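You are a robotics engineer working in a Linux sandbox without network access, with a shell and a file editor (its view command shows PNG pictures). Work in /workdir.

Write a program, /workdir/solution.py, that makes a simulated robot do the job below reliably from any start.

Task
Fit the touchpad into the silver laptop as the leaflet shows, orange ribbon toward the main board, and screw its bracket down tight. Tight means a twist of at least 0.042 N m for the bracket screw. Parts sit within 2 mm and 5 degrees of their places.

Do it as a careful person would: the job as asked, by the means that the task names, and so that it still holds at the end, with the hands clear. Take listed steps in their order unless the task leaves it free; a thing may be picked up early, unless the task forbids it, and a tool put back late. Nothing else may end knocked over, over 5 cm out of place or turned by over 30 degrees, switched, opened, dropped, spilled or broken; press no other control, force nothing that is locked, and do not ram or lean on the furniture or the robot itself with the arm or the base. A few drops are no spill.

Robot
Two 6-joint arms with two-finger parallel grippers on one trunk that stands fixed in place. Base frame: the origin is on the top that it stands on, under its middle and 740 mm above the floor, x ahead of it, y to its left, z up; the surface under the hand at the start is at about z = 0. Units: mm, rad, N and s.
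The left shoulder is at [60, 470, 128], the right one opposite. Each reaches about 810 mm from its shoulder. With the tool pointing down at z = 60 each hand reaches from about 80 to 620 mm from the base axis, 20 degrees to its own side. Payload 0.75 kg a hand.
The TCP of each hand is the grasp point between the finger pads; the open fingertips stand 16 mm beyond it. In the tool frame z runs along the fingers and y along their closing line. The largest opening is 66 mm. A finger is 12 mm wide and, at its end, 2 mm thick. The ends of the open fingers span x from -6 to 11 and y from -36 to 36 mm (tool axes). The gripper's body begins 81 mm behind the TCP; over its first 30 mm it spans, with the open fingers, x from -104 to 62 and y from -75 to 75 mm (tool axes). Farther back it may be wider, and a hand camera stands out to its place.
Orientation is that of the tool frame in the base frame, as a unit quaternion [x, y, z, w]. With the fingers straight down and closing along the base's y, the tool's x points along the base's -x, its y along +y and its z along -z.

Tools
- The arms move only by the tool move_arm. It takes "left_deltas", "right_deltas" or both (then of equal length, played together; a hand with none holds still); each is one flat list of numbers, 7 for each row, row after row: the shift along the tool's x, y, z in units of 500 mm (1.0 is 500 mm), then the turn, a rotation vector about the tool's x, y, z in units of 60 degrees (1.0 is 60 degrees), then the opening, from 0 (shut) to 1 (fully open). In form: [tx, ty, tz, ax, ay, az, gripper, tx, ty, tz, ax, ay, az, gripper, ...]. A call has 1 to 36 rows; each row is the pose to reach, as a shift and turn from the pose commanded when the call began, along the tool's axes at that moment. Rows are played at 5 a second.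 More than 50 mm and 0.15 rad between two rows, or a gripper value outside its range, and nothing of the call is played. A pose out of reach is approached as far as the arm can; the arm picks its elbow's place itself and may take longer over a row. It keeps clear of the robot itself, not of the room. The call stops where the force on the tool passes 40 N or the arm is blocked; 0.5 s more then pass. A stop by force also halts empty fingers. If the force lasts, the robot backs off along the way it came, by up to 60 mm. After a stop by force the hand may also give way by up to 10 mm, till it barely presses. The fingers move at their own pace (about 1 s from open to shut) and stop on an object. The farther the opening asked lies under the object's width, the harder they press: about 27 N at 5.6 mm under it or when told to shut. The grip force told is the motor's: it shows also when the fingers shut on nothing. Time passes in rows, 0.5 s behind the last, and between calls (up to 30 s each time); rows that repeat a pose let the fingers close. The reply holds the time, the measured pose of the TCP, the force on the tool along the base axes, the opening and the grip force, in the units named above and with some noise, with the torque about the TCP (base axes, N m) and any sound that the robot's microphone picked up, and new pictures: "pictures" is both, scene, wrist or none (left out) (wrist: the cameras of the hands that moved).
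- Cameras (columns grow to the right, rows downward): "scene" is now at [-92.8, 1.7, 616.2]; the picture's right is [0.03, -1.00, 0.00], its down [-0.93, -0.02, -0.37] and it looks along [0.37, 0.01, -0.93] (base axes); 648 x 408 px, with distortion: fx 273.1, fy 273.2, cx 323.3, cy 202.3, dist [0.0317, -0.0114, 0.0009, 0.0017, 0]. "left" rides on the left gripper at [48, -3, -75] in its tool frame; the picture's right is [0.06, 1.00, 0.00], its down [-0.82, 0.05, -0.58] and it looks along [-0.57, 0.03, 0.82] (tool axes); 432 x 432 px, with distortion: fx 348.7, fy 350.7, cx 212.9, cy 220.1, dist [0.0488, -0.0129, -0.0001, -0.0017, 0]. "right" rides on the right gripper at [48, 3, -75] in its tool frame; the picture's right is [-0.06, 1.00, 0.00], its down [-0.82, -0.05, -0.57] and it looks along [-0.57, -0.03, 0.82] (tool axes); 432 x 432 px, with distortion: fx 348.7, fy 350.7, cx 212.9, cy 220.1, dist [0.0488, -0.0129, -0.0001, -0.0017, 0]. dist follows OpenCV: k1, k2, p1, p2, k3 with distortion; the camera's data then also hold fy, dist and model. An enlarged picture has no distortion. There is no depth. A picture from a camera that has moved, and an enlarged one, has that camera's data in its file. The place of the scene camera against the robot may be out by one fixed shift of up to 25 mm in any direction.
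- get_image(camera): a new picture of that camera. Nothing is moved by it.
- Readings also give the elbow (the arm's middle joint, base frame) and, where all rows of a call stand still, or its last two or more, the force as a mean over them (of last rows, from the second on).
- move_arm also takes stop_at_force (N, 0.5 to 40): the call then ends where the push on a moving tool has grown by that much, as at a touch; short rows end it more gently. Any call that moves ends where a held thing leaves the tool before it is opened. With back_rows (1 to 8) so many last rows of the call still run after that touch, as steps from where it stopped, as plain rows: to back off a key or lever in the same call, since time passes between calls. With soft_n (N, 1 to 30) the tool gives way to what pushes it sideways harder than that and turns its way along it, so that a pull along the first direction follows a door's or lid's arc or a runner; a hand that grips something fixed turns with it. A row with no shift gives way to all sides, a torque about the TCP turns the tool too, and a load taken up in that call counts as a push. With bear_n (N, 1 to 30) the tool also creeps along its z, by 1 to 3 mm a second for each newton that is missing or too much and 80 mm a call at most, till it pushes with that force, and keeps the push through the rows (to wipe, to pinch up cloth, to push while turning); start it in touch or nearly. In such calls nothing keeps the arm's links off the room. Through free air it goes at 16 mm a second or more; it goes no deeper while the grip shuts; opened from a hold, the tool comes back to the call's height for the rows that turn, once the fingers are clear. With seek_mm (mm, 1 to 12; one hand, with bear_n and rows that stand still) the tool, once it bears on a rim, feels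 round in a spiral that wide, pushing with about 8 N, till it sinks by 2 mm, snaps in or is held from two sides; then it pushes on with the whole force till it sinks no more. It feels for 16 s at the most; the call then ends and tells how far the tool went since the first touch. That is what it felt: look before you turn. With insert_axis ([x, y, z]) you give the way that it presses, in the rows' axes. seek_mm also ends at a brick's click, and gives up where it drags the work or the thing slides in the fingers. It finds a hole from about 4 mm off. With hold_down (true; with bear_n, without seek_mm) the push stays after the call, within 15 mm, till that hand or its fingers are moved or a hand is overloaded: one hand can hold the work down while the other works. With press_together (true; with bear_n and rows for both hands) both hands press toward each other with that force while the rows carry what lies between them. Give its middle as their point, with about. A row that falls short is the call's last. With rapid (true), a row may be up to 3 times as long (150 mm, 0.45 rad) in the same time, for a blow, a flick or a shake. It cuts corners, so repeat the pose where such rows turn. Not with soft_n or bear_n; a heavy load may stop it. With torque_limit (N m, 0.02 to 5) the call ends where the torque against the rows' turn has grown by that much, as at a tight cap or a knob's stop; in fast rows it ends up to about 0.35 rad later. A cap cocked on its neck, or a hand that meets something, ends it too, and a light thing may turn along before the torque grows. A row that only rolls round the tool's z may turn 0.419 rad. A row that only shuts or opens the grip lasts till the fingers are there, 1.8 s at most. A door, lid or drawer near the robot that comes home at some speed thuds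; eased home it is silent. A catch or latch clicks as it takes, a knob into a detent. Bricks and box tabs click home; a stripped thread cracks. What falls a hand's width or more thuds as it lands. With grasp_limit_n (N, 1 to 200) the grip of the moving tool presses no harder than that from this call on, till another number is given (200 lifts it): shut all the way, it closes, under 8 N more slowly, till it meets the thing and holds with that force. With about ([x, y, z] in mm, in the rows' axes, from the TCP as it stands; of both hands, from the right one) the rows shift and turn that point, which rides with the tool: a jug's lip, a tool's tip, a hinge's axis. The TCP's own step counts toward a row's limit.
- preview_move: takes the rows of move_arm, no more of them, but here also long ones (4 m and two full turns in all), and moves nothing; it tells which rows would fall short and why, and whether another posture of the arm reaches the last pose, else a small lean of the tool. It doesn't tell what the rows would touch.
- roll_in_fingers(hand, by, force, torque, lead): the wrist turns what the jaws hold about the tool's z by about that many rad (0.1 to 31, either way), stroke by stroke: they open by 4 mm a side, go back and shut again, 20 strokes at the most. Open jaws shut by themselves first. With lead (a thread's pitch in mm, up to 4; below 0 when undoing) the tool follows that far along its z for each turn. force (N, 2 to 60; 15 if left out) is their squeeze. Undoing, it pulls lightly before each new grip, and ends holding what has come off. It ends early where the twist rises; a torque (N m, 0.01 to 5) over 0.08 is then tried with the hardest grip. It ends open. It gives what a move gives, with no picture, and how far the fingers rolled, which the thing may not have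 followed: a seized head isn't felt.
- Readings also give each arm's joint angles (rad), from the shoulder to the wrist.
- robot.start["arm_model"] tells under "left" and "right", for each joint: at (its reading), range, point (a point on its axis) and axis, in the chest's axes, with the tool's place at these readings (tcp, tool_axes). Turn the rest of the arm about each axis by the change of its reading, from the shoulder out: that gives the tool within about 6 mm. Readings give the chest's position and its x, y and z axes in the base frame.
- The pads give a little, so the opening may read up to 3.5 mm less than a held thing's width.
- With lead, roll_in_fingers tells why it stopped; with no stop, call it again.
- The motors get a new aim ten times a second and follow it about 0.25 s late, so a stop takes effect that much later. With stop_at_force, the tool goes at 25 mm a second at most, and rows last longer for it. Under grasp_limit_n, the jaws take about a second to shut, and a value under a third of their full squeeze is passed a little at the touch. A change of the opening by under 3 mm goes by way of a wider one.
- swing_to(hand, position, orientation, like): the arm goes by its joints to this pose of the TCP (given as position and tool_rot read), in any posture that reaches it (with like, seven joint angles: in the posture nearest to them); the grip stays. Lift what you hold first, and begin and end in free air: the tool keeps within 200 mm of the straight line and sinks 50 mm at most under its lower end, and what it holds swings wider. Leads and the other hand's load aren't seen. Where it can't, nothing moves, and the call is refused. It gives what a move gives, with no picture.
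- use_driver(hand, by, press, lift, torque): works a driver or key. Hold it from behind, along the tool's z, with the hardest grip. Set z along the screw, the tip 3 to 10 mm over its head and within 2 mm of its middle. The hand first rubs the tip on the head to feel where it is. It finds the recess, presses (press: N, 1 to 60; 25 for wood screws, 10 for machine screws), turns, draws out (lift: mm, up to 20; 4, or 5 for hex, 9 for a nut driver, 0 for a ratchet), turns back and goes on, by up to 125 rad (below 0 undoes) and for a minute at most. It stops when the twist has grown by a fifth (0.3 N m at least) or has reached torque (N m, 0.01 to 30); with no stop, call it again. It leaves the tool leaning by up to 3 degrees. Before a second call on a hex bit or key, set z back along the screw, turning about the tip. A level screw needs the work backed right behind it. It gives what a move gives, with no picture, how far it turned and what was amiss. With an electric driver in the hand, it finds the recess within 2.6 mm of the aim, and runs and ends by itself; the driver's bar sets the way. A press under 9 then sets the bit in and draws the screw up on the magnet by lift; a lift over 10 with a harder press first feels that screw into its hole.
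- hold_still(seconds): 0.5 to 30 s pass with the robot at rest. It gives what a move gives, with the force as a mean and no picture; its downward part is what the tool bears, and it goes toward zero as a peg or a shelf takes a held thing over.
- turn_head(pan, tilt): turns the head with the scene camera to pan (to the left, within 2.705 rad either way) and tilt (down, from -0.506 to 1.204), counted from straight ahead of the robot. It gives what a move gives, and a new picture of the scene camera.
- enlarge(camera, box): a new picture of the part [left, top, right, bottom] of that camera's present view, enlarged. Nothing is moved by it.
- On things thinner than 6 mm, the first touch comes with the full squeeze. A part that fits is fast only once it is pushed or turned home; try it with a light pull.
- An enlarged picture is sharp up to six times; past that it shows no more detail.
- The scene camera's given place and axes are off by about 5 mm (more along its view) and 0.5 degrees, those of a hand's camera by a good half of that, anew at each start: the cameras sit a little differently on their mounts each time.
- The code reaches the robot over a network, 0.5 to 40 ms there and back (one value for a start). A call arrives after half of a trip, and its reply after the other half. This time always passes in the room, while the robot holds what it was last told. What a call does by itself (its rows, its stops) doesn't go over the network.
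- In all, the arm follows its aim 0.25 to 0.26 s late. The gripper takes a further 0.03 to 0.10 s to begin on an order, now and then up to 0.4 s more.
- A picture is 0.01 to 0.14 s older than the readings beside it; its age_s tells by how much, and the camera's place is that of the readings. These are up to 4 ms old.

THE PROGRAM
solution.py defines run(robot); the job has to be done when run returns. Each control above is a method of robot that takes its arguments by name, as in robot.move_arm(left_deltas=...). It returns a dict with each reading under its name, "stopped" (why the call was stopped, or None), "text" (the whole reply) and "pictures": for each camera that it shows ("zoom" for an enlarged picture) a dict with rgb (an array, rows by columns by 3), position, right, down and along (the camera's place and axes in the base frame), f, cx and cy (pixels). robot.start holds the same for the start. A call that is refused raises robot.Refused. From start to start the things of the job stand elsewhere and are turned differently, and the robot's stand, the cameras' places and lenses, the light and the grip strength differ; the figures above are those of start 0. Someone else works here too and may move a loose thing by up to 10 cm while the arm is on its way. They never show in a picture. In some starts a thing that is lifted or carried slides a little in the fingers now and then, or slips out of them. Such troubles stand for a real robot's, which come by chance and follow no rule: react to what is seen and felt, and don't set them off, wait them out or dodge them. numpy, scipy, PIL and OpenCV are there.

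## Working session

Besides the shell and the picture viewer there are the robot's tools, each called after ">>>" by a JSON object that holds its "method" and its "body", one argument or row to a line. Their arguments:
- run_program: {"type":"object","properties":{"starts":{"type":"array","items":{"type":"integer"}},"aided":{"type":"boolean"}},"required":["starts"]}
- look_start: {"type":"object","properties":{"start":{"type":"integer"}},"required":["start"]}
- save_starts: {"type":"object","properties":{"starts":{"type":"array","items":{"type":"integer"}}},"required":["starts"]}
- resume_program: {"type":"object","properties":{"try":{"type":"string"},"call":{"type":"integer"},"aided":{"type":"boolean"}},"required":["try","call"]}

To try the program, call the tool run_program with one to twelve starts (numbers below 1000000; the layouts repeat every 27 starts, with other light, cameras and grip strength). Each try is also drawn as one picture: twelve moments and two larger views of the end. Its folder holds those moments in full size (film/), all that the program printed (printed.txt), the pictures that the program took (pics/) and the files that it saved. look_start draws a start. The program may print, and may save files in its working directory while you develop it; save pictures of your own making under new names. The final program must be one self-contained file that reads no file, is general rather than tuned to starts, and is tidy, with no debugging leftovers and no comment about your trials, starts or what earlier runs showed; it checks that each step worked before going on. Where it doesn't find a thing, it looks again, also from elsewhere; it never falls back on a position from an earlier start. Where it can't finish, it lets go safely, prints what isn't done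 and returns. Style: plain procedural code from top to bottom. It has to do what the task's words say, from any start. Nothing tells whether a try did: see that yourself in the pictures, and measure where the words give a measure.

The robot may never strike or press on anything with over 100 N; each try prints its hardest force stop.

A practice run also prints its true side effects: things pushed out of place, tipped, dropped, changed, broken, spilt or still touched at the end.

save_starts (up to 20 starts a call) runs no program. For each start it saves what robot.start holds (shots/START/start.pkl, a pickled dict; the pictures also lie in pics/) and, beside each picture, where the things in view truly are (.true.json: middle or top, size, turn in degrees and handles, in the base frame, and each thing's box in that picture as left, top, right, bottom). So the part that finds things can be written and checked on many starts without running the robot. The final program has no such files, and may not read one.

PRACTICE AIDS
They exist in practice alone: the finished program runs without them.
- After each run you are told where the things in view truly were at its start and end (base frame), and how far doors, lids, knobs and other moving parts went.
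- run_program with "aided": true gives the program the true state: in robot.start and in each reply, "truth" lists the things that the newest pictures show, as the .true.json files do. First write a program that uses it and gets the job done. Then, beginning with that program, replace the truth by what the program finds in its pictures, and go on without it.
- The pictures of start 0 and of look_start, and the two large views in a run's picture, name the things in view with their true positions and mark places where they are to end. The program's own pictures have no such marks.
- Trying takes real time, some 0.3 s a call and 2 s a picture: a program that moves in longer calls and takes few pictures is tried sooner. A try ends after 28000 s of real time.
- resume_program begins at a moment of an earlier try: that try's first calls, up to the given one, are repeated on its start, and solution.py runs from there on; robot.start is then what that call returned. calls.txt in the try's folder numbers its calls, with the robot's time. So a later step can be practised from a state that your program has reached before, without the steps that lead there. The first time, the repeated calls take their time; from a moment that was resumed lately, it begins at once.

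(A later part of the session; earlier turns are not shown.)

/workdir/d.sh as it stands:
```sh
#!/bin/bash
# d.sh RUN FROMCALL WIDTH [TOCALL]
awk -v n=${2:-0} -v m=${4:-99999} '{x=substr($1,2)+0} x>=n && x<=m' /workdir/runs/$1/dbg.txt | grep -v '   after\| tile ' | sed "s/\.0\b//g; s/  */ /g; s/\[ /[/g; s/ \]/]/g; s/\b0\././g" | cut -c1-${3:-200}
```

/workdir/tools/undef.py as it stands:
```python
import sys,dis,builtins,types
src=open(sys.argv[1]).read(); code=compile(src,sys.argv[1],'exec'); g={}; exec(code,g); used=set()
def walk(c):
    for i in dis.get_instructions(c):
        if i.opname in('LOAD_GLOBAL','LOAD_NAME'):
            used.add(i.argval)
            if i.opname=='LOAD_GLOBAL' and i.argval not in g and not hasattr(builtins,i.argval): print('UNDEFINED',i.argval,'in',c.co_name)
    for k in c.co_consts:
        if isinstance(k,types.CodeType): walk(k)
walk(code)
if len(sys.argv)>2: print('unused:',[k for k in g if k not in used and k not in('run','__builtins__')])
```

>>> {"method": "resume_program", "body": {
  "try": "083_start111",
  "call": 284,
  "aided": true
}}

```text
start 111: the program ran to its end; ended at 743 s after 265 calls; force stops 0; side effects: none; picture: runs/087_start111/film.png
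truly, at the start (base frame, mm): green touchpad middle [266.0, 362.0, 14.0], turned -85.0 degrees; touchpad bracket middle [176.0, 359.0, 16.0], turned -90.0 degrees; small screwdriver middle [326.0, -292.0, 76.0], turned -93.0 degrees; leaflet middle [496.0, -5.0, 133.0], turned -94.0 degrees; screwdriver stand middle [326.0, -292.0, 23.0], turned -93.0 degrees; silver laptop middle [208.0, 30.0, 10.0], turned -90.0 degrees; duct tape middle [530.0, -390.0, 24.0], turned -90.0 degrees; screw rack middle [87.0, -260.0, 7.0], turned -62.0 degrees; parts board middle [221.0, 361.0, 6.0], turned -88.0 degrees; mug middle [520.0, 430.0, 48.0], turned 60.0 degrees; blue drive carton middle [250.0, -560.0, 9.0], turned -95.0 degrees
truly, at the end (base frame, mm): green touchpad middle [140.0, 29.0, 11.0], turned -90.0 degrees; touchpad bracket middle [139.0, 30.0, 18.0], turned -90.0 degrees; bracket screw middle [125.0, 88.0, 17.0], turned -170.0 degrees; bracket screw middle [150.0, -29.0, 19.0], turned 171.0 degrees; silver laptop middle [208.0, 30.0, 10.0], turned -90.0 degrees; screw rack middle [87.0, -259.0, 7.0], turned -63.0 degrees; parts board middle [221.0, 361.0, 6.0], turned -88.0 degrees; screwdriver stand middle [326.0, -292.0, 23.0], turned -93.0 degrees; small screwdriver middle [326.0, -292.0, 76.0], turned -93.0 degrees; leaflet middle [496.0, -5.0, 133.0], turned -94.0 degrees; mug middle [520.0, 430.0, 48.0], turned 60.0 degrees
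Trouble: the screw did not go into its hole.
Trouble: the screw did not go into its hole.
Trouble: the screw did not go into its hole.
None
a screw does not stand upright in its hole
```

```bash
cd /workdir; ls runs | tail -1; ./d.sh $(ls runs | tail -1) 0 170
```

```text
087_start111
[227 282s] AT [155.16 -36.58 33.2] .5 [.3 2.4 2.4] [147, -35, 37] y76 t1 [162.99 -28.62 14.6]
[231 285s] locate screw 1 .62 [-1.29 -2. .01 . . -.] @ [157.17 -38.08 34.58]
[231 285s] held [-.38 -. -3.05] [149, -36, 36] y75 t1
[231 285s] locate hole .78 .9 [-.35 .95 -.01 . -. -.] @ [162.63 -27.67 14.59]
[232 288s] tap -4 [-.65 -1.36 4.27] 2.7 .39
[233 290s] tap 1 [.1 -.14 .26] 3 .3
[234 293s] tap 1.34 [.04 .43 -.45] 4 .17
[235 295s] tap 2.05 [.03 .49 -1.75] 3.4 .17
[236 298s] tap 3.35 [-.1 -.44 -2.47] 3.7 .07
[237 300s] tap 4.07 [.47 -.52 -4.3] 3.1 .13
[238 303s] tap 5.9 [.32 -.43 -5.04] 7.5 .28
[239 306s] tap 6.64 [.56 .71 -4.93] 8 .21
[240 308s] tap 1.9 [-.24 .05 -.04] 8.8 .23
[241 311s] tap 1.9 [.31 .35 .01] 8.3 .19
[242 313s] tap -14 [.01 .76 11.91] -1.8 .13
[244 314s] locate screw 1 .78 [-.75 -1.15 . . .01 -.] @ [157.59 -34.79 34.8]
[244 314s] held [-1.76 -.01 -3.05] [149, -33, 36] y76 t2
[244 314s] locate hole .77 .88 [.27 . -.01 . -. -.] @ [162.9 -27.67 14.58]
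[245 316s] tap 1.9 [-.91 .42 -.15] 7.7 .19
[246 319s] tap 1.9 [-.07 1.05 .09] 10.1 .19
[247 322s] tap -14 [.96 -.32 9.96] -4.1 .35
[249 322s] locate screw 1 .78 [-.01 -. . . .01 -.] @ [159.53 -34.6 32.93]
[249 322s] held [-1.76 -.01 -3.05] [152, -33, 34] y76 t2
[249 322s] locate hole .79 .83 [-.01 -.07 -.01 . -. -.] @ [162.89 -27.73 14.57]
[250 325s] tap 1.9 [-.73 -.47 -.1] 8.6 .17
[251 327s] tap 1.9 [-.6 -.08 .04] 7.1 .19
[252 330s] tap -14 [1.25 -.95 11.87] -3.6 .3
[254 330s] locate screw 1 .84 [-.01 -. . . .01 -.] @ [159.78 -35.21 34.88]
[254 330s] held [-1.77 -.01 -3.05] [152, -33, 36] y76 t2
[254 330s] locate hole .8 .81 [-.05 .02 -.01 . -. -.] @ [162.84 -27.71 14.56]
[255 333s] tap 1.9 [.11 -.02 .19] 6.7 .29
[256 336s] tap 1.9 [.55 -.36 -.09] 5.7 .1
[257 338s] tap -14 [1.36 .43 12.09] -4 .13
[259 339s] locate screw 1 .81 [-. . . . .01 -.] @ [159.87 -33.89 35.04]
[259 339s] held [-1.76 -.02 -3.05] [152, -32, 36] y76 t2
[259 339s] locate hole .8 .77 [-.13 -.24 -.01 . -. -.] @ [162.71 -27.95 14.55]
[260 341s] tap 1.9 [-.05 -.32 .11] 8.4 .36
[261 344s] tap 1.9 [1. -.49 .12] 7.5 .13
[262 346s] tap -14 [.6 -.08 11.56] -3.3 .17
[264 347s] locate screw 1 .84 [-. . . . .01 -.] @ [159.01 -34.63 34.53]
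[264 347s] held [-1.76 -.02 -3.05] [151, -33, 35] y76 t2
[264 347s] locate hole .79 .94 [.07 -.01 -.01 . -. -.] @ [162.78 -27.96 14.54]
[265 350s] tap 1.9 [.53 .79 -.23] 8.7 .38
[266 352s] tap 1.9 [-.23 -.25 -.11] 10.5 .05
[267 355s] tap -14 [1.03 -.03 10.88] -4.3 .05
[269 356s] locate screw 1 .81 [-.11 -.16 . . .01 -.] @ [159.41 -34.82 33.82]
[269 356s] held [-1.95 -.03 -3.05] [151, -33, 35] y76 t3
[269 356s] locate hole .8 .77 [-.23 .44 . -. -. -.] @ [162.55 -27.52 14.54]
[270 358s] tap 1.9 [1.16 .02 -.02] 7.5 .34
[271 361s] tap 1.9 [-1.15 .16 .02] 7.7 .29
[272 363s] tap -14 [.81 -.86 11.48] -3 .21
[274 364s] locate screw 1 .78 [. .01 . . .01 -.] @ [159.06 -34.98 34.41]
[274 364s] held [-1.94 -.03 -3.05] [151, -33, 36] y77 t1
[274 364s] locate hole .79 .92 [.3 -.38 -.01 . -. -.] @ [162.85 -27.91 14.54]
[275 366s] tap 1.9 [.16 .75 -.13] 11.6 .06
[276 369s] tap 1.9 [-1.76 -.47 -.13] 9.7 .19
[277 372s] tap -14 [.82 -.66 13.13] -3.7 .13
[279 372s] locate screw 1 .81 [-. . . . .01 .] @ [159.34 -35.08 36.07]
[279 372s] held [-1.94 -.03 -3.05] [151, -33, 37] y77 t1
[279 372s] locate hole .8 .85 [.05 -.05 -.01 . -. -.] @ [162.9 -27.96 14.53]
[280 375s] tap 1.9 [.46 -.74 .01] 8.2 .1
[281 377s] tap 1.9 [1.15 -.13 -.02] 8.6 .08
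[282 380s] tap -14 [.35 .23 11.59] -3.3 .11
[284 381s] locate screw 1 .81 [-. . . . .01 -.] @ [158.95 -34.26 34.51]
[284 381s] held [-1.94 -.04 -3.05] [151, -33, 36] y77 t1
[284 381s] locate hole .79 .94 [-.03 .32 -.01 . -. .] @ [162.87 -27.63 14.52]
[285 383s] tap 1.9 [-1. .81 -.1] 7.5 .21
[286 386s] tap 1.9 [.95 -.41 -.06] 10.7 .12
[287 388s] tap -14 [.08 1.09 11.47] -4.3 .13
[289 389s] locate screw 1 .81 [-.01 -. . . .01 .] @ [158.67 -33.21 34.43]
[289 389s] held [-1.95 -.04 -3.05] [151, -32, 35] y77 t1
[289 389s] locate hole .77 .88 [.05 -.12 -.01 . -. -.] @ [162.92 -27.75 14.51]
[290 392s] tap 1.9 [-1.22 .21 .06] 11.2 .15
[291 394s] tap 1.9 [.34 .06 -.2] 9.7 .05
[292 397s] tap -14 [.07 -.09 10.9] -4.4 .15
[294 397s] locate screw 1 .84 [. .01 . . .01 -.] @ [158.67 -34.45 33.84]
[294 397s] held [-1.94 -.04 -3.05] [151, -33, 35] y77 t1
[294 397s] locate hole .78 .9 [.01 -.13 -.01 . -. -.] @ [162.93 -27.88 14.5]
[295 400s] tap 1.9 [-.24 .1 .1] 9.6 .1
[296 402s] tap 1.9 [-.98 .53 .] 10.6 .4
[297 405s] tap -14 [1.11 -1.37 9.67] -5.6 .46
[299 406s] locate screw 1 .84 [-. . . . .01 -.] @ [159.73 -35.82 32.65]
[299 406s] held [-1.94 -.05 -3.05] [152, -34, 34] y77 t1
[299 406s] locate hole .79 .83 [.05 .07 -. . -. -.] @ [162.98 -27.81 14.5]
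[300 408s] tap 1.9 [.31 -.18 -.1] 10.8 .11
[301 411s] tap 1.9 [1.1 -.56 -.16] 9.8 .1
[302 413s] tap -14 [.41 -.74 10.65] -4.1 .23
[304 414s] locate screw 1 .86 [-.01 -.01 . . .01 -.] @ [159.07 -35.17 33.53]
[304 414s] held [-1.95 -.05 -3.05] [151, -33, 35] y77 t1
[304 414s] locate hole .79 .83 [-.15 -.03 -.01 . -. -.] @ [162.83 -27.84 14.49]
[305 417s] tap 1.9 [-.37 -.06 -.02] 9.1 .35
[306 419s] tap 1.9 [.56 -.3 -.21] 8.6 .18
[307 422s] tap -14 [.25 .39 11.66] -2.6 .1
[307 422s] TROUBLE set_screw the screw did not go into its hole
[312 425s] locate screw 1 .86 [-.01 -. . . .01 -.] @ [158.52 -35.76 34.91]
[312 425s] held [-1.95 -.06 -3.05] [151, -34, 36] y77 t1
[312 425s] locate hole .79 .85 [-.15 .94 -.01 . -. -.] @ [162.84 -27.68 14.59]
[313 428s] tap -4 [-1.54 1.29 5.81] 2.9 .23
[314 430s] tap -4 [.65 -.73 4.56] 3.3 .31
[315 433s] tap 1 [.49 -.88 -1.07] 3.1 .22
[316 435s] tap 2.67 [.04 -1.4 -3.88] 2.9 .39
[317 438s] tap 5.48 [.01 .34 -4.85] 6.2 .48
[318 440s] tap 6.45 [.36 -.48 -4.94] 9.3 .15
[319 443s] tap 6.54 [.2 .41 -4.94] 9 .23
[320 445s] tap 1.9 [.3 .2 -.] 6.1 .43
[321 448s] tap 1.9 [.22 -.23 .] 9.9 .12
[322 450s] tap -14 [.84 .86 14.33] -1.7 .44
[324 451s] locate screw 1 .86 [-. .01 . . .01 .] @ [159.36 -33.52 37.33]
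[324 451s] held [-1.94 -.06 -3.05] [151, -32, 38] y77 t1
[324 451s] locate hole .8 .81 [.06 -.12 -.01 -. -. -.] @ [162.9 -27.8 14.58]
[325 454s] tap 1.9 [-.03 1.24 .04] 8.3 .38
[326 456s] tap 1.9 [-.64 -.24 -.1] 10.4 .04
[327 459s] tap -14 [.18 .19 12.65] -3.5 .21
[329 459s] locate screw 1 .86 [-.01 -. . . .01 .] @ [158.76 -34.27 35.63]
[329 459s] held [-1.95 -.06 -3.05] [151, -33, 37] y77 t1
[329 459s] locate hole .79 .88 [-.24 .15 -. . -. -.] @ [162.66 -27.64 14.58]
[330 462s] tap 1.9 [-.42 .06 .1] 11.9 .27
[331 464s] tap 1.9 [.01 .05 -.05] 6.8 .41
[332 467s] tap -14 [1.43 -1.05 12.62] -4 .24
[334 468s] locate screw 1 .86 [-.02 -.03 . . .01 .] @ [159.72 -35.25 35.59]
[334 468s] held [-1.99 -.07 -3.05] [152, -33, 37] y77 t1
[334 468s] locate hole .8 .85 [.37 -.15 -.01 . -. -.] @ [163.03 -27.79 14.57]
[335 470s] tap 1.9 [-.53 -.57 .19] 10.8 .22
[336 473s] tap 1.9 [-.21 .49 -.06] 8.2 .59
[337 475s] tap -14 [1.34 .27 15.01] -3.3 .49
[339 476s] locate screw 1 .89 [-. . . . .01 .] @ [160.01 -34.3 37.88]
[339 476s] held [-1.99 -.07 -3.05] [152, -32, 39] y77 t1
[339 476s] locate hole .8 .92 [-.04 -.14 -.01 . -. -.] @ [162.98 -27.93 14.56]
[340 479s] tap 1.9 [.73 .08 -.15] 11.9 .25
[341 481s] tap 1.9 [1.44 -.35 -.15] 9.5 .16
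[342 484s] tap -14 [.21 1.35 13.96] -3.2 .39
[344 484s] locate screw 1 .89 [-.01 -. . . .01 .] @ [158.97 -33.33 36.97]
[344 484s] held [-1.99 -.07 -3.05] [151, -32, 38] y77 t1
[344 484s] locate hole .79 .83 [.03 .12 -.01 . -. -.] @ [163.01 -27.82 14.56]
[345 487s] tap 1.9 [-.27 .11 .07] 7.2 .52
[346 490s] tap 1.9 [.61 -.18 .01] 11.1 .04
[347 492s] tap -14 [.54 2.26 15.78] -1.2 .66
[349 493s] locate screw 1 .89 [-. .01 . . .01 .] @ [159.23 -32.38 38.62]
[349 493s] held [-1.99 -.08 -3.05] [151, -31, 40] y77 t1
[349 493s] locate hole .8 .85 [.03 .26 -.01 . -. -.] @ [163.04 -27.55 14.55]
[350 495s] tap 1.9 [-1.02 .59 -.1] 11.9 .2
[351 498s] tap 1.9 [-1.01 -.06 .08] 8.9 .18
[352 500s] tap -14 [.66 1.22 14.83] -1.7 .43
[354 501s] locate screw 1 .89 [-. .01 . . .01 .] @ [159.37 -33.12 37.67]
[354 501s] held [-1.98 -.08 -3.06] [151, -31, 39] y77 t1
[354 501s] locate hole .8 .85 [-.07 -.34 -.01 . -. -.] @ [162.97 -27.89 14.54]
[355 504s] tap 1.9 [.05 -.09 -.18] 11.7 .28
[356 506s] tap 1.9 [.57 -.02 -.06] 10.7 .26
[357 509s] tap -14 [.9 .67 14.22] -3.3 .31
[359 510s] locate screw 1 .92 [-.02 -.02 . . .01 .] @ [159.54 -33.99 37.16]
[359 510s] held [-2.01 -.09 -3.06] [151, -32, 38] y77 t1
[359 510s] locate hole .8 .92 [.21 .16 -.01 . -. .] @ [163.18 -27.73 14.53]
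[360 512s] tap 1.9 [-.64 .24 -.09] 11.1 .2
[361 515s] tap 1.9 [.09 1.27 .22] 7.7 .38
[362 517s] tap -14 [.55 1.68 13.95] -2.4 .24
[364 518s] locate screw 1 .92 [.14 .23 . . .01 .] @ [159.53 -32.57 36.77]
[364 518s] held [-1.73 -.09 -3.06] [152, -31, 37] y78 t2
[364 518s] locate hole .79 .88 [-.3 -.07 -.01 . -. .] @ [162.88 -27.8 14.52]
[365 520s] tap 1.9 [-1.7 .96 .03] 7.8 .22
[366 523s] tap 1.9 [1.06 -1.1 -.03] 7.7 .46
[367 526s] tap -14 [1.59 .86 13.84] -3.9 .4
[369 526s] locate screw 1 .84 [-.15 -.23 -. . .01 .] @ [159.97 -33.93 36.65]
[369 526s] held [-2. -.09 -3.06] [152, -32, 38] y78 t0
[369 526s] locate hole .79 .81 [.51 -.36 -.01 . -. -.] @ [163.39 -28.17 14.51]
[370 529s] tap 1.9 [1.26 -.64 -.15] 10.2 .26
[371 531s] tap 1.9 [-.2 -.48 -.07] 8.4 .14
[372 534s] tap -14 [1.07 .73 13.94] -2.6 .46
[374 535s] locate screw 1 .84 [-.01 -. . . .01 .] @ [160.13 -34.14 36.84]
[374 535s] held [-2.01 -.1 -3.06] [152, -32, 38] y78 t0
[374 535s] locate hole .8 .85 [-.05 .15 -.01 . -. .] @ [163.35 -28.02 14.5]
[375 537s] tap 1.9 [.88 -.64 .01] 11.3 .2
[376 540s] tap 1.9 [-.78 .07 -.] 11.1 .34
[377 542s] tap -14 [.82 -.7 13.93] -4.2 .22
[379 543s] locate screw 1 .86 [-. . . . .01 .] @ [159.86 -35.29 36.85]
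[379 543s] held [-2.01 -.1 -3.06] [152, -34, 38] y78 t0
[379 543s] locate hole .8 .88 [-.14 -.1 -.01 . -. -.] @ [163.21 -28.12 14.49]
[380 546s] tap 1.9 [-1.41 .36 -.09] 13.2 .27
[381 548s] tap 1.9 [2.25 -.58 -.04] 11 .41
[382 550s] tap -14 [1.53 .36 13.76] -3.7 .32
[384 551s] locate screw 1 .86 [-. . . . .01 .] @ [160.42 -34.45 36.64]
[384 551s] held [-2.01 -.11 -3.06] [152, -33, 38] y78 t0
[384 551s] locate hole .8 .81 [.26 .05 -. -. -. -.] @ [163.47 -28.07 14.49]
[385 554s] tap 1.9 [.22 .34 -.08] 9.9 .18
[386 556s] tap 1.9 [.08 -.28 .12] 11.4 .24
[387 559s] tap -14 [.44 .29 13.83] -3.2 .31
[387 559s] TROUBLE set_screw the screw did not go into its hole
[391 562s] locate screw 1 .86 [-. . . . .01 -.] @ [159.12 -35.76 36.93]
[391 562s] held [-2.01 -.11 -3.06] [151, -34, 38] y78 t1
[391 562s] locate hole .79 .85 [.46 .6 -.01 . -. -.] @ [163.45 -28.02 14.59]
[392 564s] tap -4 [-1.44 -.19 6.79] 3.4 .29
[393 567s] tap -4 [-.29 -.34 2.03] 2.6 .17
[394 569s] tap -4 [.05 -.52 4.33] 1.6 .36
[395 572s] tap 1 [.26 .53 -.18] 1.7 .49
[396 574s] tap 1.78 [-.15 -.72 -1.8] 3.5 .17
[397 577s] tap 3.4 [.95 1.06 -3.01] 3.1 .57
[398 579s] tap 4.61 [1. .01 -4.21] 3.2 .39
[399 582s] tap 5.81 [-.44 -.52 -4.92] 5.2 .33
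[400 584s] tap 6.52 [-.5 .48 -5.04] 6.4 .58
[401 587s] tap 1.9 [-.11 -1.38 .22] 7.7 .09
[402 589s] tap 1.9 [. 1.23 .2] 8.8 .72
[403 592s] tap -14 [.83 .52 15.16] -2.4 .53
[405 593s] locate screw 1 .86 [-. . . . .01 .] @ [159.94 -34.21 38.05]
[405 593s] held [-2.01 -.11 -3.06] [152, -32, 39] y78 t0
[405 593s] locate hole .8 .85 [-.04 .09 -.01 -. -. -.] @ [163.42 -27.93 14.59]
[406 595s] tap 1.9 [-.01 .3 .07] 9.8 .37
[407 598s] tap 1.9 [-.56 .34 .05] 9.7 .43
[408 600s] tap -14 [1.09 1.15 14.8] -2 .59
[410 601s] locate screw 1 .86 [-. . . . .01 .] @ [160.15 -33.58 37.68]
[410 601s] held [-2.01 -.12 -3.06] [152, -32, 39] y78 t0
[410 601s] locate hole .8 .88 [-.16 -.02 -.01 -. -. -.] @ [163.25 -27.95 14.58]
[411 604s] tap 1.9 [.13 .54 -.14] 8.8 .39
[412 606s] tap 1.9 [-.09 .34 .07] 7.7 .54
[413 609s] tap -14 [-.17 1.03 13.41] -3 .47
[415 609s] locate screw 1 .89 [.01 .02 . . .01 .] @ [158.75 -33.58 36.39]
[415 609s] held [-1.99 -.12 -3.06] [151, -32, 38] y78 t0
[415 609s] locate hole .79 .94 [-.12 .1 -.01 . -. .] @ [163.13 -27.85 14.57]
[416 612s] tap 1.9 [.32 -.19 -.03] 9.7 .31
[417 615s] tap 1.9 [.61 -.02 -.05] 7.1 .22
[418 617s] tap -14 [.04 -.18 13.58] -3.3 .4
[420 618s] locate screw 1 .89 [-. . . . .01 .] @ [158.85 -34.7 36.58]
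[420 618s] held [-1.99 -.13 -3.06] [151, -33, 38] y78 t0
[420 618s] locate hole .79 .88 [.26 -.32 -.01 . -. -.] @ [163.39 -28.17 14.56]
[421 620s] tap 1.9 [.77 .46 .12] 10.5 .23
[422 623s] tap 1.9 [-.73 .1 .12] 8.1 .37
[423 626s] tap -14 [.56 .76 14.68] -2.2 .41
[425 626s] locate screw 1 .92 [-. . . . .01 .] @ [159.62 -34.19 37.53]
[425 626s] held [-1.99 -.13 -3.06] [152, -32, 39] y78 t0
[425 626s] locate hole .8 .83 [-.05 .07 -. -. -. -.] @ [163.34 -28.1 14.55]
[426 629s] tap 1.9 [-.62 .6 .24] 11.3 .26
[427 631s] tap 1.9 [.08 .27 -.05] 10.5 .37
[428 634s] tap -14 [1.09 -.57 13.83] -3.7 .22
[430 635s] locate screw 1 .97 [-.01 -.01 . . .01 .] @ [160.09 -35.31 36.87]
[430 635s] held [-2. -.13 -3.06] [152, -33, 38] y78 t0
[430 635s] locate hole .8 .88 [-.05 .05 -.01 -. -. -.] @ [163.29 -28.05 14.55]
[431 637s] tap 1.9 [.44 -.4 -.03] 11 .29
[432 640s] tap 1.9 [-.08 .02 -.14] 9.1 .24
[433 642s] tap -14 [.89 -.1 14.93] -3.2 .38
[435 643s] locate screw 1 .92 [. .01 . . .01 .] @ [159.87 -34.78 37.88]
[435 643s] held [-1.99 -.14 -3.06] [152, -33, 39] y78 t0
[435 643s] locate hole .8 .85 [.1 -.08 -.01 . -. -.] @ [163.39 -28.13 14.54]
[436 646s] tap 1.9 [.76 -.67 .23] 9.3 .25
[437 648s] tap 1.9 [-.08 -.23 .24] 10.2 .14
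[438 651s] tap -14 [.47 -.07 12.91] -4.3 .22
[440 651s] locate screw 1 .89 [-. . . . .01 .] @ [159.53 -34.96 35.88]
[440 651s] held [-1.99 -.14 -3.06] [152, -33, 37] y78 t0
[440 651s] locate hole .79 .85 [.06 .09 -.01 . -. -.] @ [163.46 -28.04 14.53]
[441 654s] tap 1.9 [-.53 -.35 .13] 11.1 .16
[442 656s] tap 1.9 [-.24 .19 .14] 9.2 .33
[443 659s] tap -14 [.52 1.06 13.92] -4.2 .26
[445 660s] locate screw 1 .92 [-. . . . .01 .] @ [159.65 -33.75 36.79]
[445 660s] held [-1.99 -.15 -3.06] [152, -32, 38] y78 t0
[445 660s] locate hole .8 .9 [-.04 .05 -.01 . -. .] @ [163.42 -27.98 14.52]
[446 662s] tap 1.9 [-.45 .49 .06] 9.6 .38
[447 665s] tap 1.9 [.61 -.44 .07] 10.7 .22
[448 667s] tap -14 [.76 1.09 14.56] -1.8 .53
[450 668s] locate screw 1 .97 [-. . . . .01 .] @ [159.84 -33.69 37.38]
[450 668s] held [-1.99 -.15 -3.06] [152, -32, 39] y78 t0
[450 668s] locate hole .8 .88 [-.07 .09 -.01 . -. -.] @ [163.35 -27.9 14.51]
[451 671s] tap 1.9 [-.77 -.11 .04] 11.7 .25
[452 673s] tap 1.9 [.55 .48 .07] 9.7 .3
[453 676s] tap -14 [1.27 -.06 13.6] -3.8 .23
[455 676s] locate screw 1 .97 [-.01 -. . . .01 .] @ [160.31 -34.74 36.45]
[455 676s] held [-1.99 -.15 -3.06] [152, -33, 37] y78 t0
[455 676s] locate hole .8 .88 [.06 -.2 -. -. -. -.] @ [163.41 -28.09 14.51]
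[456 679s] tap 1.9 [1.07 -.56 -.06] 9.8 .44
[457 682s] tap 1.9 [-.17 .21 .1] 9.7 .35
[458 684s] tap -14 [-. 1.53 15.35] -2.4 .59
[460 685s] locate screw 1 1 [. .01 . . .01 .] @ [159.1 -33.38 38.15]
[460 685s] held [-1.99 -.16 -3.06] [151, -32, 39] y78 t0
[460 685s] locate hole .8 .88 [-.08 .2 -.01 . -. -.] @ [163.33 -27.9 14.5]
[461 687s] tap 1.9 [-.34 -.24 .2] 8.3 .34
[462 690s] tap 1.9 [-.12 .19 .21] 9.1 .26
[463 692s] tap -14 [.44 1.09 14.77] -3.1 .41
[465 693s] locate screw 1 .97 [-.01 -. . . .01 .] @ [159.44 -33.59 37.66]
[465 693s] held [-1.99 -.16 -3.06] [152, -32, 39] y78 t0
[465 693s] locate hole .79 .92 [-.07 -.14 -.01 . -. -.] @ [163.26 -28.03 14.5]
[466 696s] tap 1.9 [.89 .43 .03] 9.5 .28
[467 698s] tap 1.9 [.17 -.45 .42] 9.8 .09
[468 701s] tap -14 [.24 .52 14.25] -2.8 .38
[468 701s] TROUBLE set_screw the screw did not go into its hole
[472 703s] locate screw 1 1 [. .01 . . .01 .] @ [159.01 -34.84 37.14]
[472 703s] held [-1.98 -.17 -3.06] [151, -33, 38] y78 t0
[472 703s] locate hole .79 .88 [.44 .68 -.01 . -. -.] @ [163.43 -27.94 14.59]
[473 706s] tap -4 [-1.79 -.03 4.48] 3.2 .16
[474 708s] tap 1 [.35 .22 -.27] 2.1 .23
[475 711s] tap 1.87 [.48 -.28 -.86] 4 .41
[476 714s] tap 2.46 [.66 .18 -.85] 2.8 .26
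[477 716s] tap 1.9 [.12 .08 -.65] 3.4 .4
[478 719s] tap 1.9 [.29 .28 .18] 2.3 .22
[479 721s] tap -14 [.04 1.87 15.78] -1.1 .5
[481 722s] locate screw 1 1 [-. . . . .01 .] @ [159.24 -32.89 38.68]
[481 722s] held [-1.98 -.17 -3.06] [151, -31, 40] y78 t0
[481 722s] locate hole .8 .83 [-.11 .16 -.01 . -. -.] @ [163.32 -27.78 14.58]
[482 724s] tap 1.9 [-.58 .65 -.76] 4 .24
[482 724s] sunk [-.58 .65 -.76] [155, -26, 22] y78 t0
[483 726s] pressed [-.81 -.41 -4.03] -.87 [155, -27, 19] y78 t1
[485 726s] locate screw 1 1 [-. .01 . . .01 -.] @ [162.33 -28.45 17.9]
[485 726s] held [-1.98 -.18 -3.06] [155, -27, 19] y78 t1
[486 734s] rolled [.12 -1.65 -.09] 5.7 [150, -29, 19] y171 t1
[492 743s] locate bracket .36 .93 [.09 1.25 .01 .31 .02 .24] @ [149.14 30.66 14.61]
[492 743s] locate screw's head .77 .95 [-3.39 .34 -. -. . .] @ [159.92 -26.97 20.3]
```

```bash
cd /workdir; diff -r old/src9 src; wc -l src/*; cat final.sh; cat rs.sh; cat exp/r111.py
```

```text
diff -r old/src9/j_screws.py src/j_screws.py
99c99
<         top = top or feel(arm, beside(job, hole["pose"], 7), end)
---
>         top = top or feel(arm, beside(job, hole["pose"] @ at(1.7), 5.5), end)  # The fingers must clear the flange.
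132c132
<     down = gap(mouth, tip(arm) @ end_in_hand(arm))[2] < -1.5
---
>     down = -4.2 < gap(mouth, tip(arm) @ end_in_hand(arm))[2] < -1.5
    7 src/0_doc.txt
   86 src/a_geom.py
  216 src/b_vision.py
   37 src/c_kin.py
  333 src/d_motion.py
  133 src/e_shapes.py
  112 src/f_look.py
   39 src/g_find.py
  105 src/h_travel.py
   60 src/i_parts.py
  159 src/j_screws.py
  215 src/k_driver.py
   26 src/kin.py
   87 src/w_run.py
   46 src/x0.py
   40 src/x_dbg.py
    5 src/x_exp.py
 1706 total
#!/bin/bash
# final.sh : build without debugging lines
cd /workdir; cat src/0_doc.txt src/[a-w]_*.py | grep -v '# DBG$' > solution.py; python3 tools/undef.py solution.py; awk 'length>120' solution.py; grep -n "dbg\|shot(\|TAG" solution.py; wc -l solution.py
#!/bin/bash
# rs.sh RUN CALL exp.py : debug build that resumes
cd /workdir; python3 tools/resume.py $1 $2 > /tmp/res.py; cat $3 >> /tmp/res.py; ./build.sh /tmp/res.py
def run(robot):
    st=robot.start
    job=resume(robot); arm=job['right']
    TAG['truth']=st.get('truth',[])
    take_readings(arm,dict(st,text='',stopped=None)); lose_aim(arm)
    job['screw']['held']=inv(PINCH)
    dbg('AT',tip(arm)[:3,3],tilt_of(tip(arm))*57.3,arm['force'],near('screw',tip(arm)),over_post(job,POSTS[1],0)[:3,3])
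    print(attempt(job,set_screw,POSTS[1]))
    try: check_screw(job,POSTS[1])
    except Trouble as t: print(t)
```

```bash
cd /workdir; cat src/j_screws.py
```

```text
# ---------------------------------------------------------------- setting the screws by hand

STROKE = 2.8
PITCH = 0.5
STARTED = 5.7
SEATED = 3.05
PINCH = over(at(), 2.0, 0, 0.75 - HEAD_HEIGHT)


def screw_grasps(arm, rack):
    """At the rack's next screw. The arm wavers toward its shoulder, so the fingers best close across that way."""
    ways = [(0.4, 0), (0, 0.08), (0.8, 0), (2.8, 0), (2.4, 0), (0, 0.16), (1.2, 0), (1.8, 0), (0, 0.24)]
    ways = [(0, 0)] + [(side * turn, side * lean) for turn, lean in ways for side in (1, -1)]
    place = at(rack["screws"][0], 0, RACK_TO_HEAD)
    yaw = bearing(arm, rack["pose"] @ place) - yaw_of(rack["pose"])
    return [place @ at(yaw=yaw + turn) @ pose(turn=(0, lean, 0)) @ PINCH for turn, lean in ways]


def pinch(arm, screw, grasp):
    """Grips a screw by its head, and evenly from both sides, since it tips over otherwise."""
    rim = dict(screw, outline=rim_outline(8, -WARM))
    arm["opening"] = 16
    for _ in range(12):
        goal = screw["pose"] @ grasp
        if apart(tip(arm), goal) > 3:
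            tap(arm, goal, at(), -1.5, 0)
        if not settle(arm, goal, (0.8, 0.25, 0.3), 0.02):
            dbg('unsettled', apply(inv(goal), tip(arm)[:3, 3]))  # DBG
            continue
        if locate(rim, look(arm, apply(screw["pose"], box(16, 16, 0, 0))), 3):
            screw["pose"] = rim["pose"]
        if (np.abs(apply(inv(screw["pose"] @ grasp), tip(arm)[:3, 3])) < (1.5, 0.35, 0.4)).all():
            t0 = near('screw', tip(arm))[-3:]  # DBG
            grip(arm, 0)
            dbg('pinch', arm['width'], apply(inv(screw["pose"] @ grasp), tip(arm)[:3, 3]), t0, near('screw', tip(arm)))  # DBG
            if abs(arm["width"] - screw["width"]) < 0.5:
                return hold(arm, screw)
            grip(arm, 16)
    lift(arm, 14)
    raise Trouble("the fingers did not get hold of the screw")


def take_screw(job):
    arm, rack, screw, head = job["right"], job["rack"], job["screw"], job["head"]
    arm["opening"] = 40
    need(rack["screws"], "no screw is left in the rack")
    x, *others = rack["screws"]
    aside = -15 * np.sign(x)
    grasp = reach_for(job, arm, rack, screw_grasps, 70, aside)
    rack["screws"] = others + [x]
    place = at(x, 0, RACK_TO_HEAD, yaw_of(grasp) + np.pi)
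    arm["opening"] = 22
    move(arm, rack["pose"] @ at(z=12) @ grasp, 80)
    view = look(arm, apply(rack["pose"] @ place, box(24, 24, -8, 0)))
    locate(rack, view, 4, slack=[5, 5, 1, 0.005, 0.005, 0.01])
    head["pose"] = rack["pose"] @ place
    expect(job, rack, locate(head, view, 4))
    ridge = rack["pose"] @ at(aside, 0, -HEAD_HEIGHT) @ inv(rack["pose"]) @ head["pose"]
    arm["opening"] = 3
    top = feel(arm, over(level(ridge, ridge[2, 3])), at(3.5)) + HEAD_HEIGHT
    lift(arm, 12, learn=False)
    screw["pose"] = level(along_sight(head["pose"], view, top), top)
    pinch(arm, screw, inv(place) @ grasp)
    rack.update(screws=others, outline=rack_outline(others))
    lift(arm, 12, 20)


def over_post(job, post, height):
    """The frame at a height above one of the bracket's holes, turned so that the wrist has a full stroke ahead."""
    place = job["bracket"]["pose"] @ at(*post, height)
    return at(*place[:3, 3], bearing(job["right"], place) + STROKE)


def beside(job, place, distance):
    """A place on the bracket, from which the arm gets to the given one without swinging its shoulder."""
    way = distance * at(yaw=bearing(job["right"], place))[:3, 0]
    return min((pose(side * way) @ place for side in (-1, 1)), key=lambda T: apart(T, job["bracket"]["pose"]))


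def look_past_screw(arm):
    """Follows the held screw's slide along the fingertips. Gives a view of it and of what lies ahead of it."""
    view = look(arm, apply(tip(arm) @ at(8), box(16, 14, 0, 0)), fingers=True)
    locate_in_hand(arm, view, 4, [4, 0.01, 0.01, 0.001, 0.001, 0.001])
    dbg('held', arm["holds"]['held'][:3, 3], near('screw', tip(arm)))  # DBG
    return view


def enter_hole(job, post):
    """Brings the held screw's tip into a hole of the bracket. Gives the hole's mouth.

    A tap that misses may shift the laptop, so the hole is located anew after every second one."""
    arm, hole = job["right"], job["hole"]
    hole["pose"], top = over_post(job, post, 0), None
    goal = hole["pose"] @ at(8, 0, 14) @ inv(end_in_hand(arm))
    travel(job, arm, goal, 35 if apart(tip(arm), goal) > 20 else goal[2, 3])
    for shifts in np.array_split(spiral(2.6), 14):
        view, end = look_past_screw(arm), end_in_hand(arm)
        expect(job, job["bracket"], locate(hole, view, 7))
        top = top or feel(arm, beside(job, hole["pose"] @ at(1.7), 5.5), end)  # The fingers must clear the flange.
        mouth = along_sight(hole["pose"], view, top)
        if sink(arm, mouth, end, 0.7, 5, shifts):
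            return mouth
        tap(arm, hole["pose"] @ at(8), end, -14, 0)
    raise Trouble("the screw did not go into its hole")


def straighten(arm, mouth):
    """If the screw has tipped in the fingers, bends the wrist bit by bit until its head is back over the mouth."""
    for _ in range(9):
        look_past_screw(arm)
        along = tip(arm)[:2, 0]
        lean = gap(mouth, arm["holds"]["pose"])[:2] @ along
        if -1.6 < lean < 0.8:
            return
        dbg('TROUBLE LEAN', lean, gap(mouth, tip(arm) @ end_in_hand(arm))[:3], near('screw', tip(arm)))  # DBG
        aim = backward(arm["chain"], arm["aim"], arm["angles"])
        aim[3:5] -= np.linalg.solve(jacobian_at(arm, tip(arm)[:3, 3])[:2, 3:5], 1.2 * np.sign(lean) * along)
        send(arm, [forward(arm["chain"], aim)[0]] * 2)


def set_screw(job, post):
    """Sets a screw into a hole of the bracket and gives it its first turn."""
    arm = job["right"]
    if arm["holds"]:
        roll(arm, arm["angles"][5] - 0.2)  # Frees the screw if its thread has already caught.
    else:
        take_screw(job)
    mouth = enter_hole(job, post)
    dbg('sunk', gap(mouth, tip(arm) @ end_in_hand(arm))[:3], near('screw', tip(arm)))  # DBG
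    press(arm, 4)
    dbg('pressed', gap(mouth, tip(arm) @ end_in_hand(arm))[:3], mouth[2, 3] - job["bracket"]["z"], near('screw', tip(arm)))  # DBG
    down = -4.2 < gap(mouth, tip(arm) @ end_in_hand(arm))[2] < -1.5
    if not down and mouth[2, 3] < job["bracket"]["z"] - 1.7:
        grip(arm, 7.3)  # The screw sits so deep in the fingers that they land first: let it drop a little.
        grip(arm, 0)
    need(down, "the screw did not go down to its thread")
    straighten(arm, mouth)
    T0 = tip(arm) @ end_in_hand(arm)  # DBG
    twist(arm, 1.9, job["screw"]["held"][:3, 3])
    dbg('rolled', gap(T0, tip(arm) @ end_in_hand(arm))[:3], arm['width'], near('screw', tip(arm)))  # DBG
    relax(arm)
    release(arm, 11)
    lift(arm, 15, 30)


def check_screw(job, post):
    """Makes sure that a screw stands upright in its hole."""
    arm, head, bracket = job["right"], job["head"], job["bracket"]
    goal = over(over_post(job, post, 18), yaw=-STROKE)
    arm["opening"] = OPEN
    travel(job, arm, goal, 50 if apart(tip(arm), goal) > 20 else 0)
    view = look(arm, apply(over_post(job, post, 0), box(36, 36, 0, 0)))
    expect(job, bracket, locate(bracket, view, 8, slack=LEVEL))
    bracket["pose"] = level(bracket["pose"], bracket["z"])
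    head["pose"] = place = over_post(job, post, STARTED)
    need(locate(head, view, 6) and apart(head["pose"], place) < 1.8, "a screw does not stand upright in its hole")
    dbg('STARTED', gap(place, head['pose'])[:2], near('screw', head['pose']))  # DBG
```

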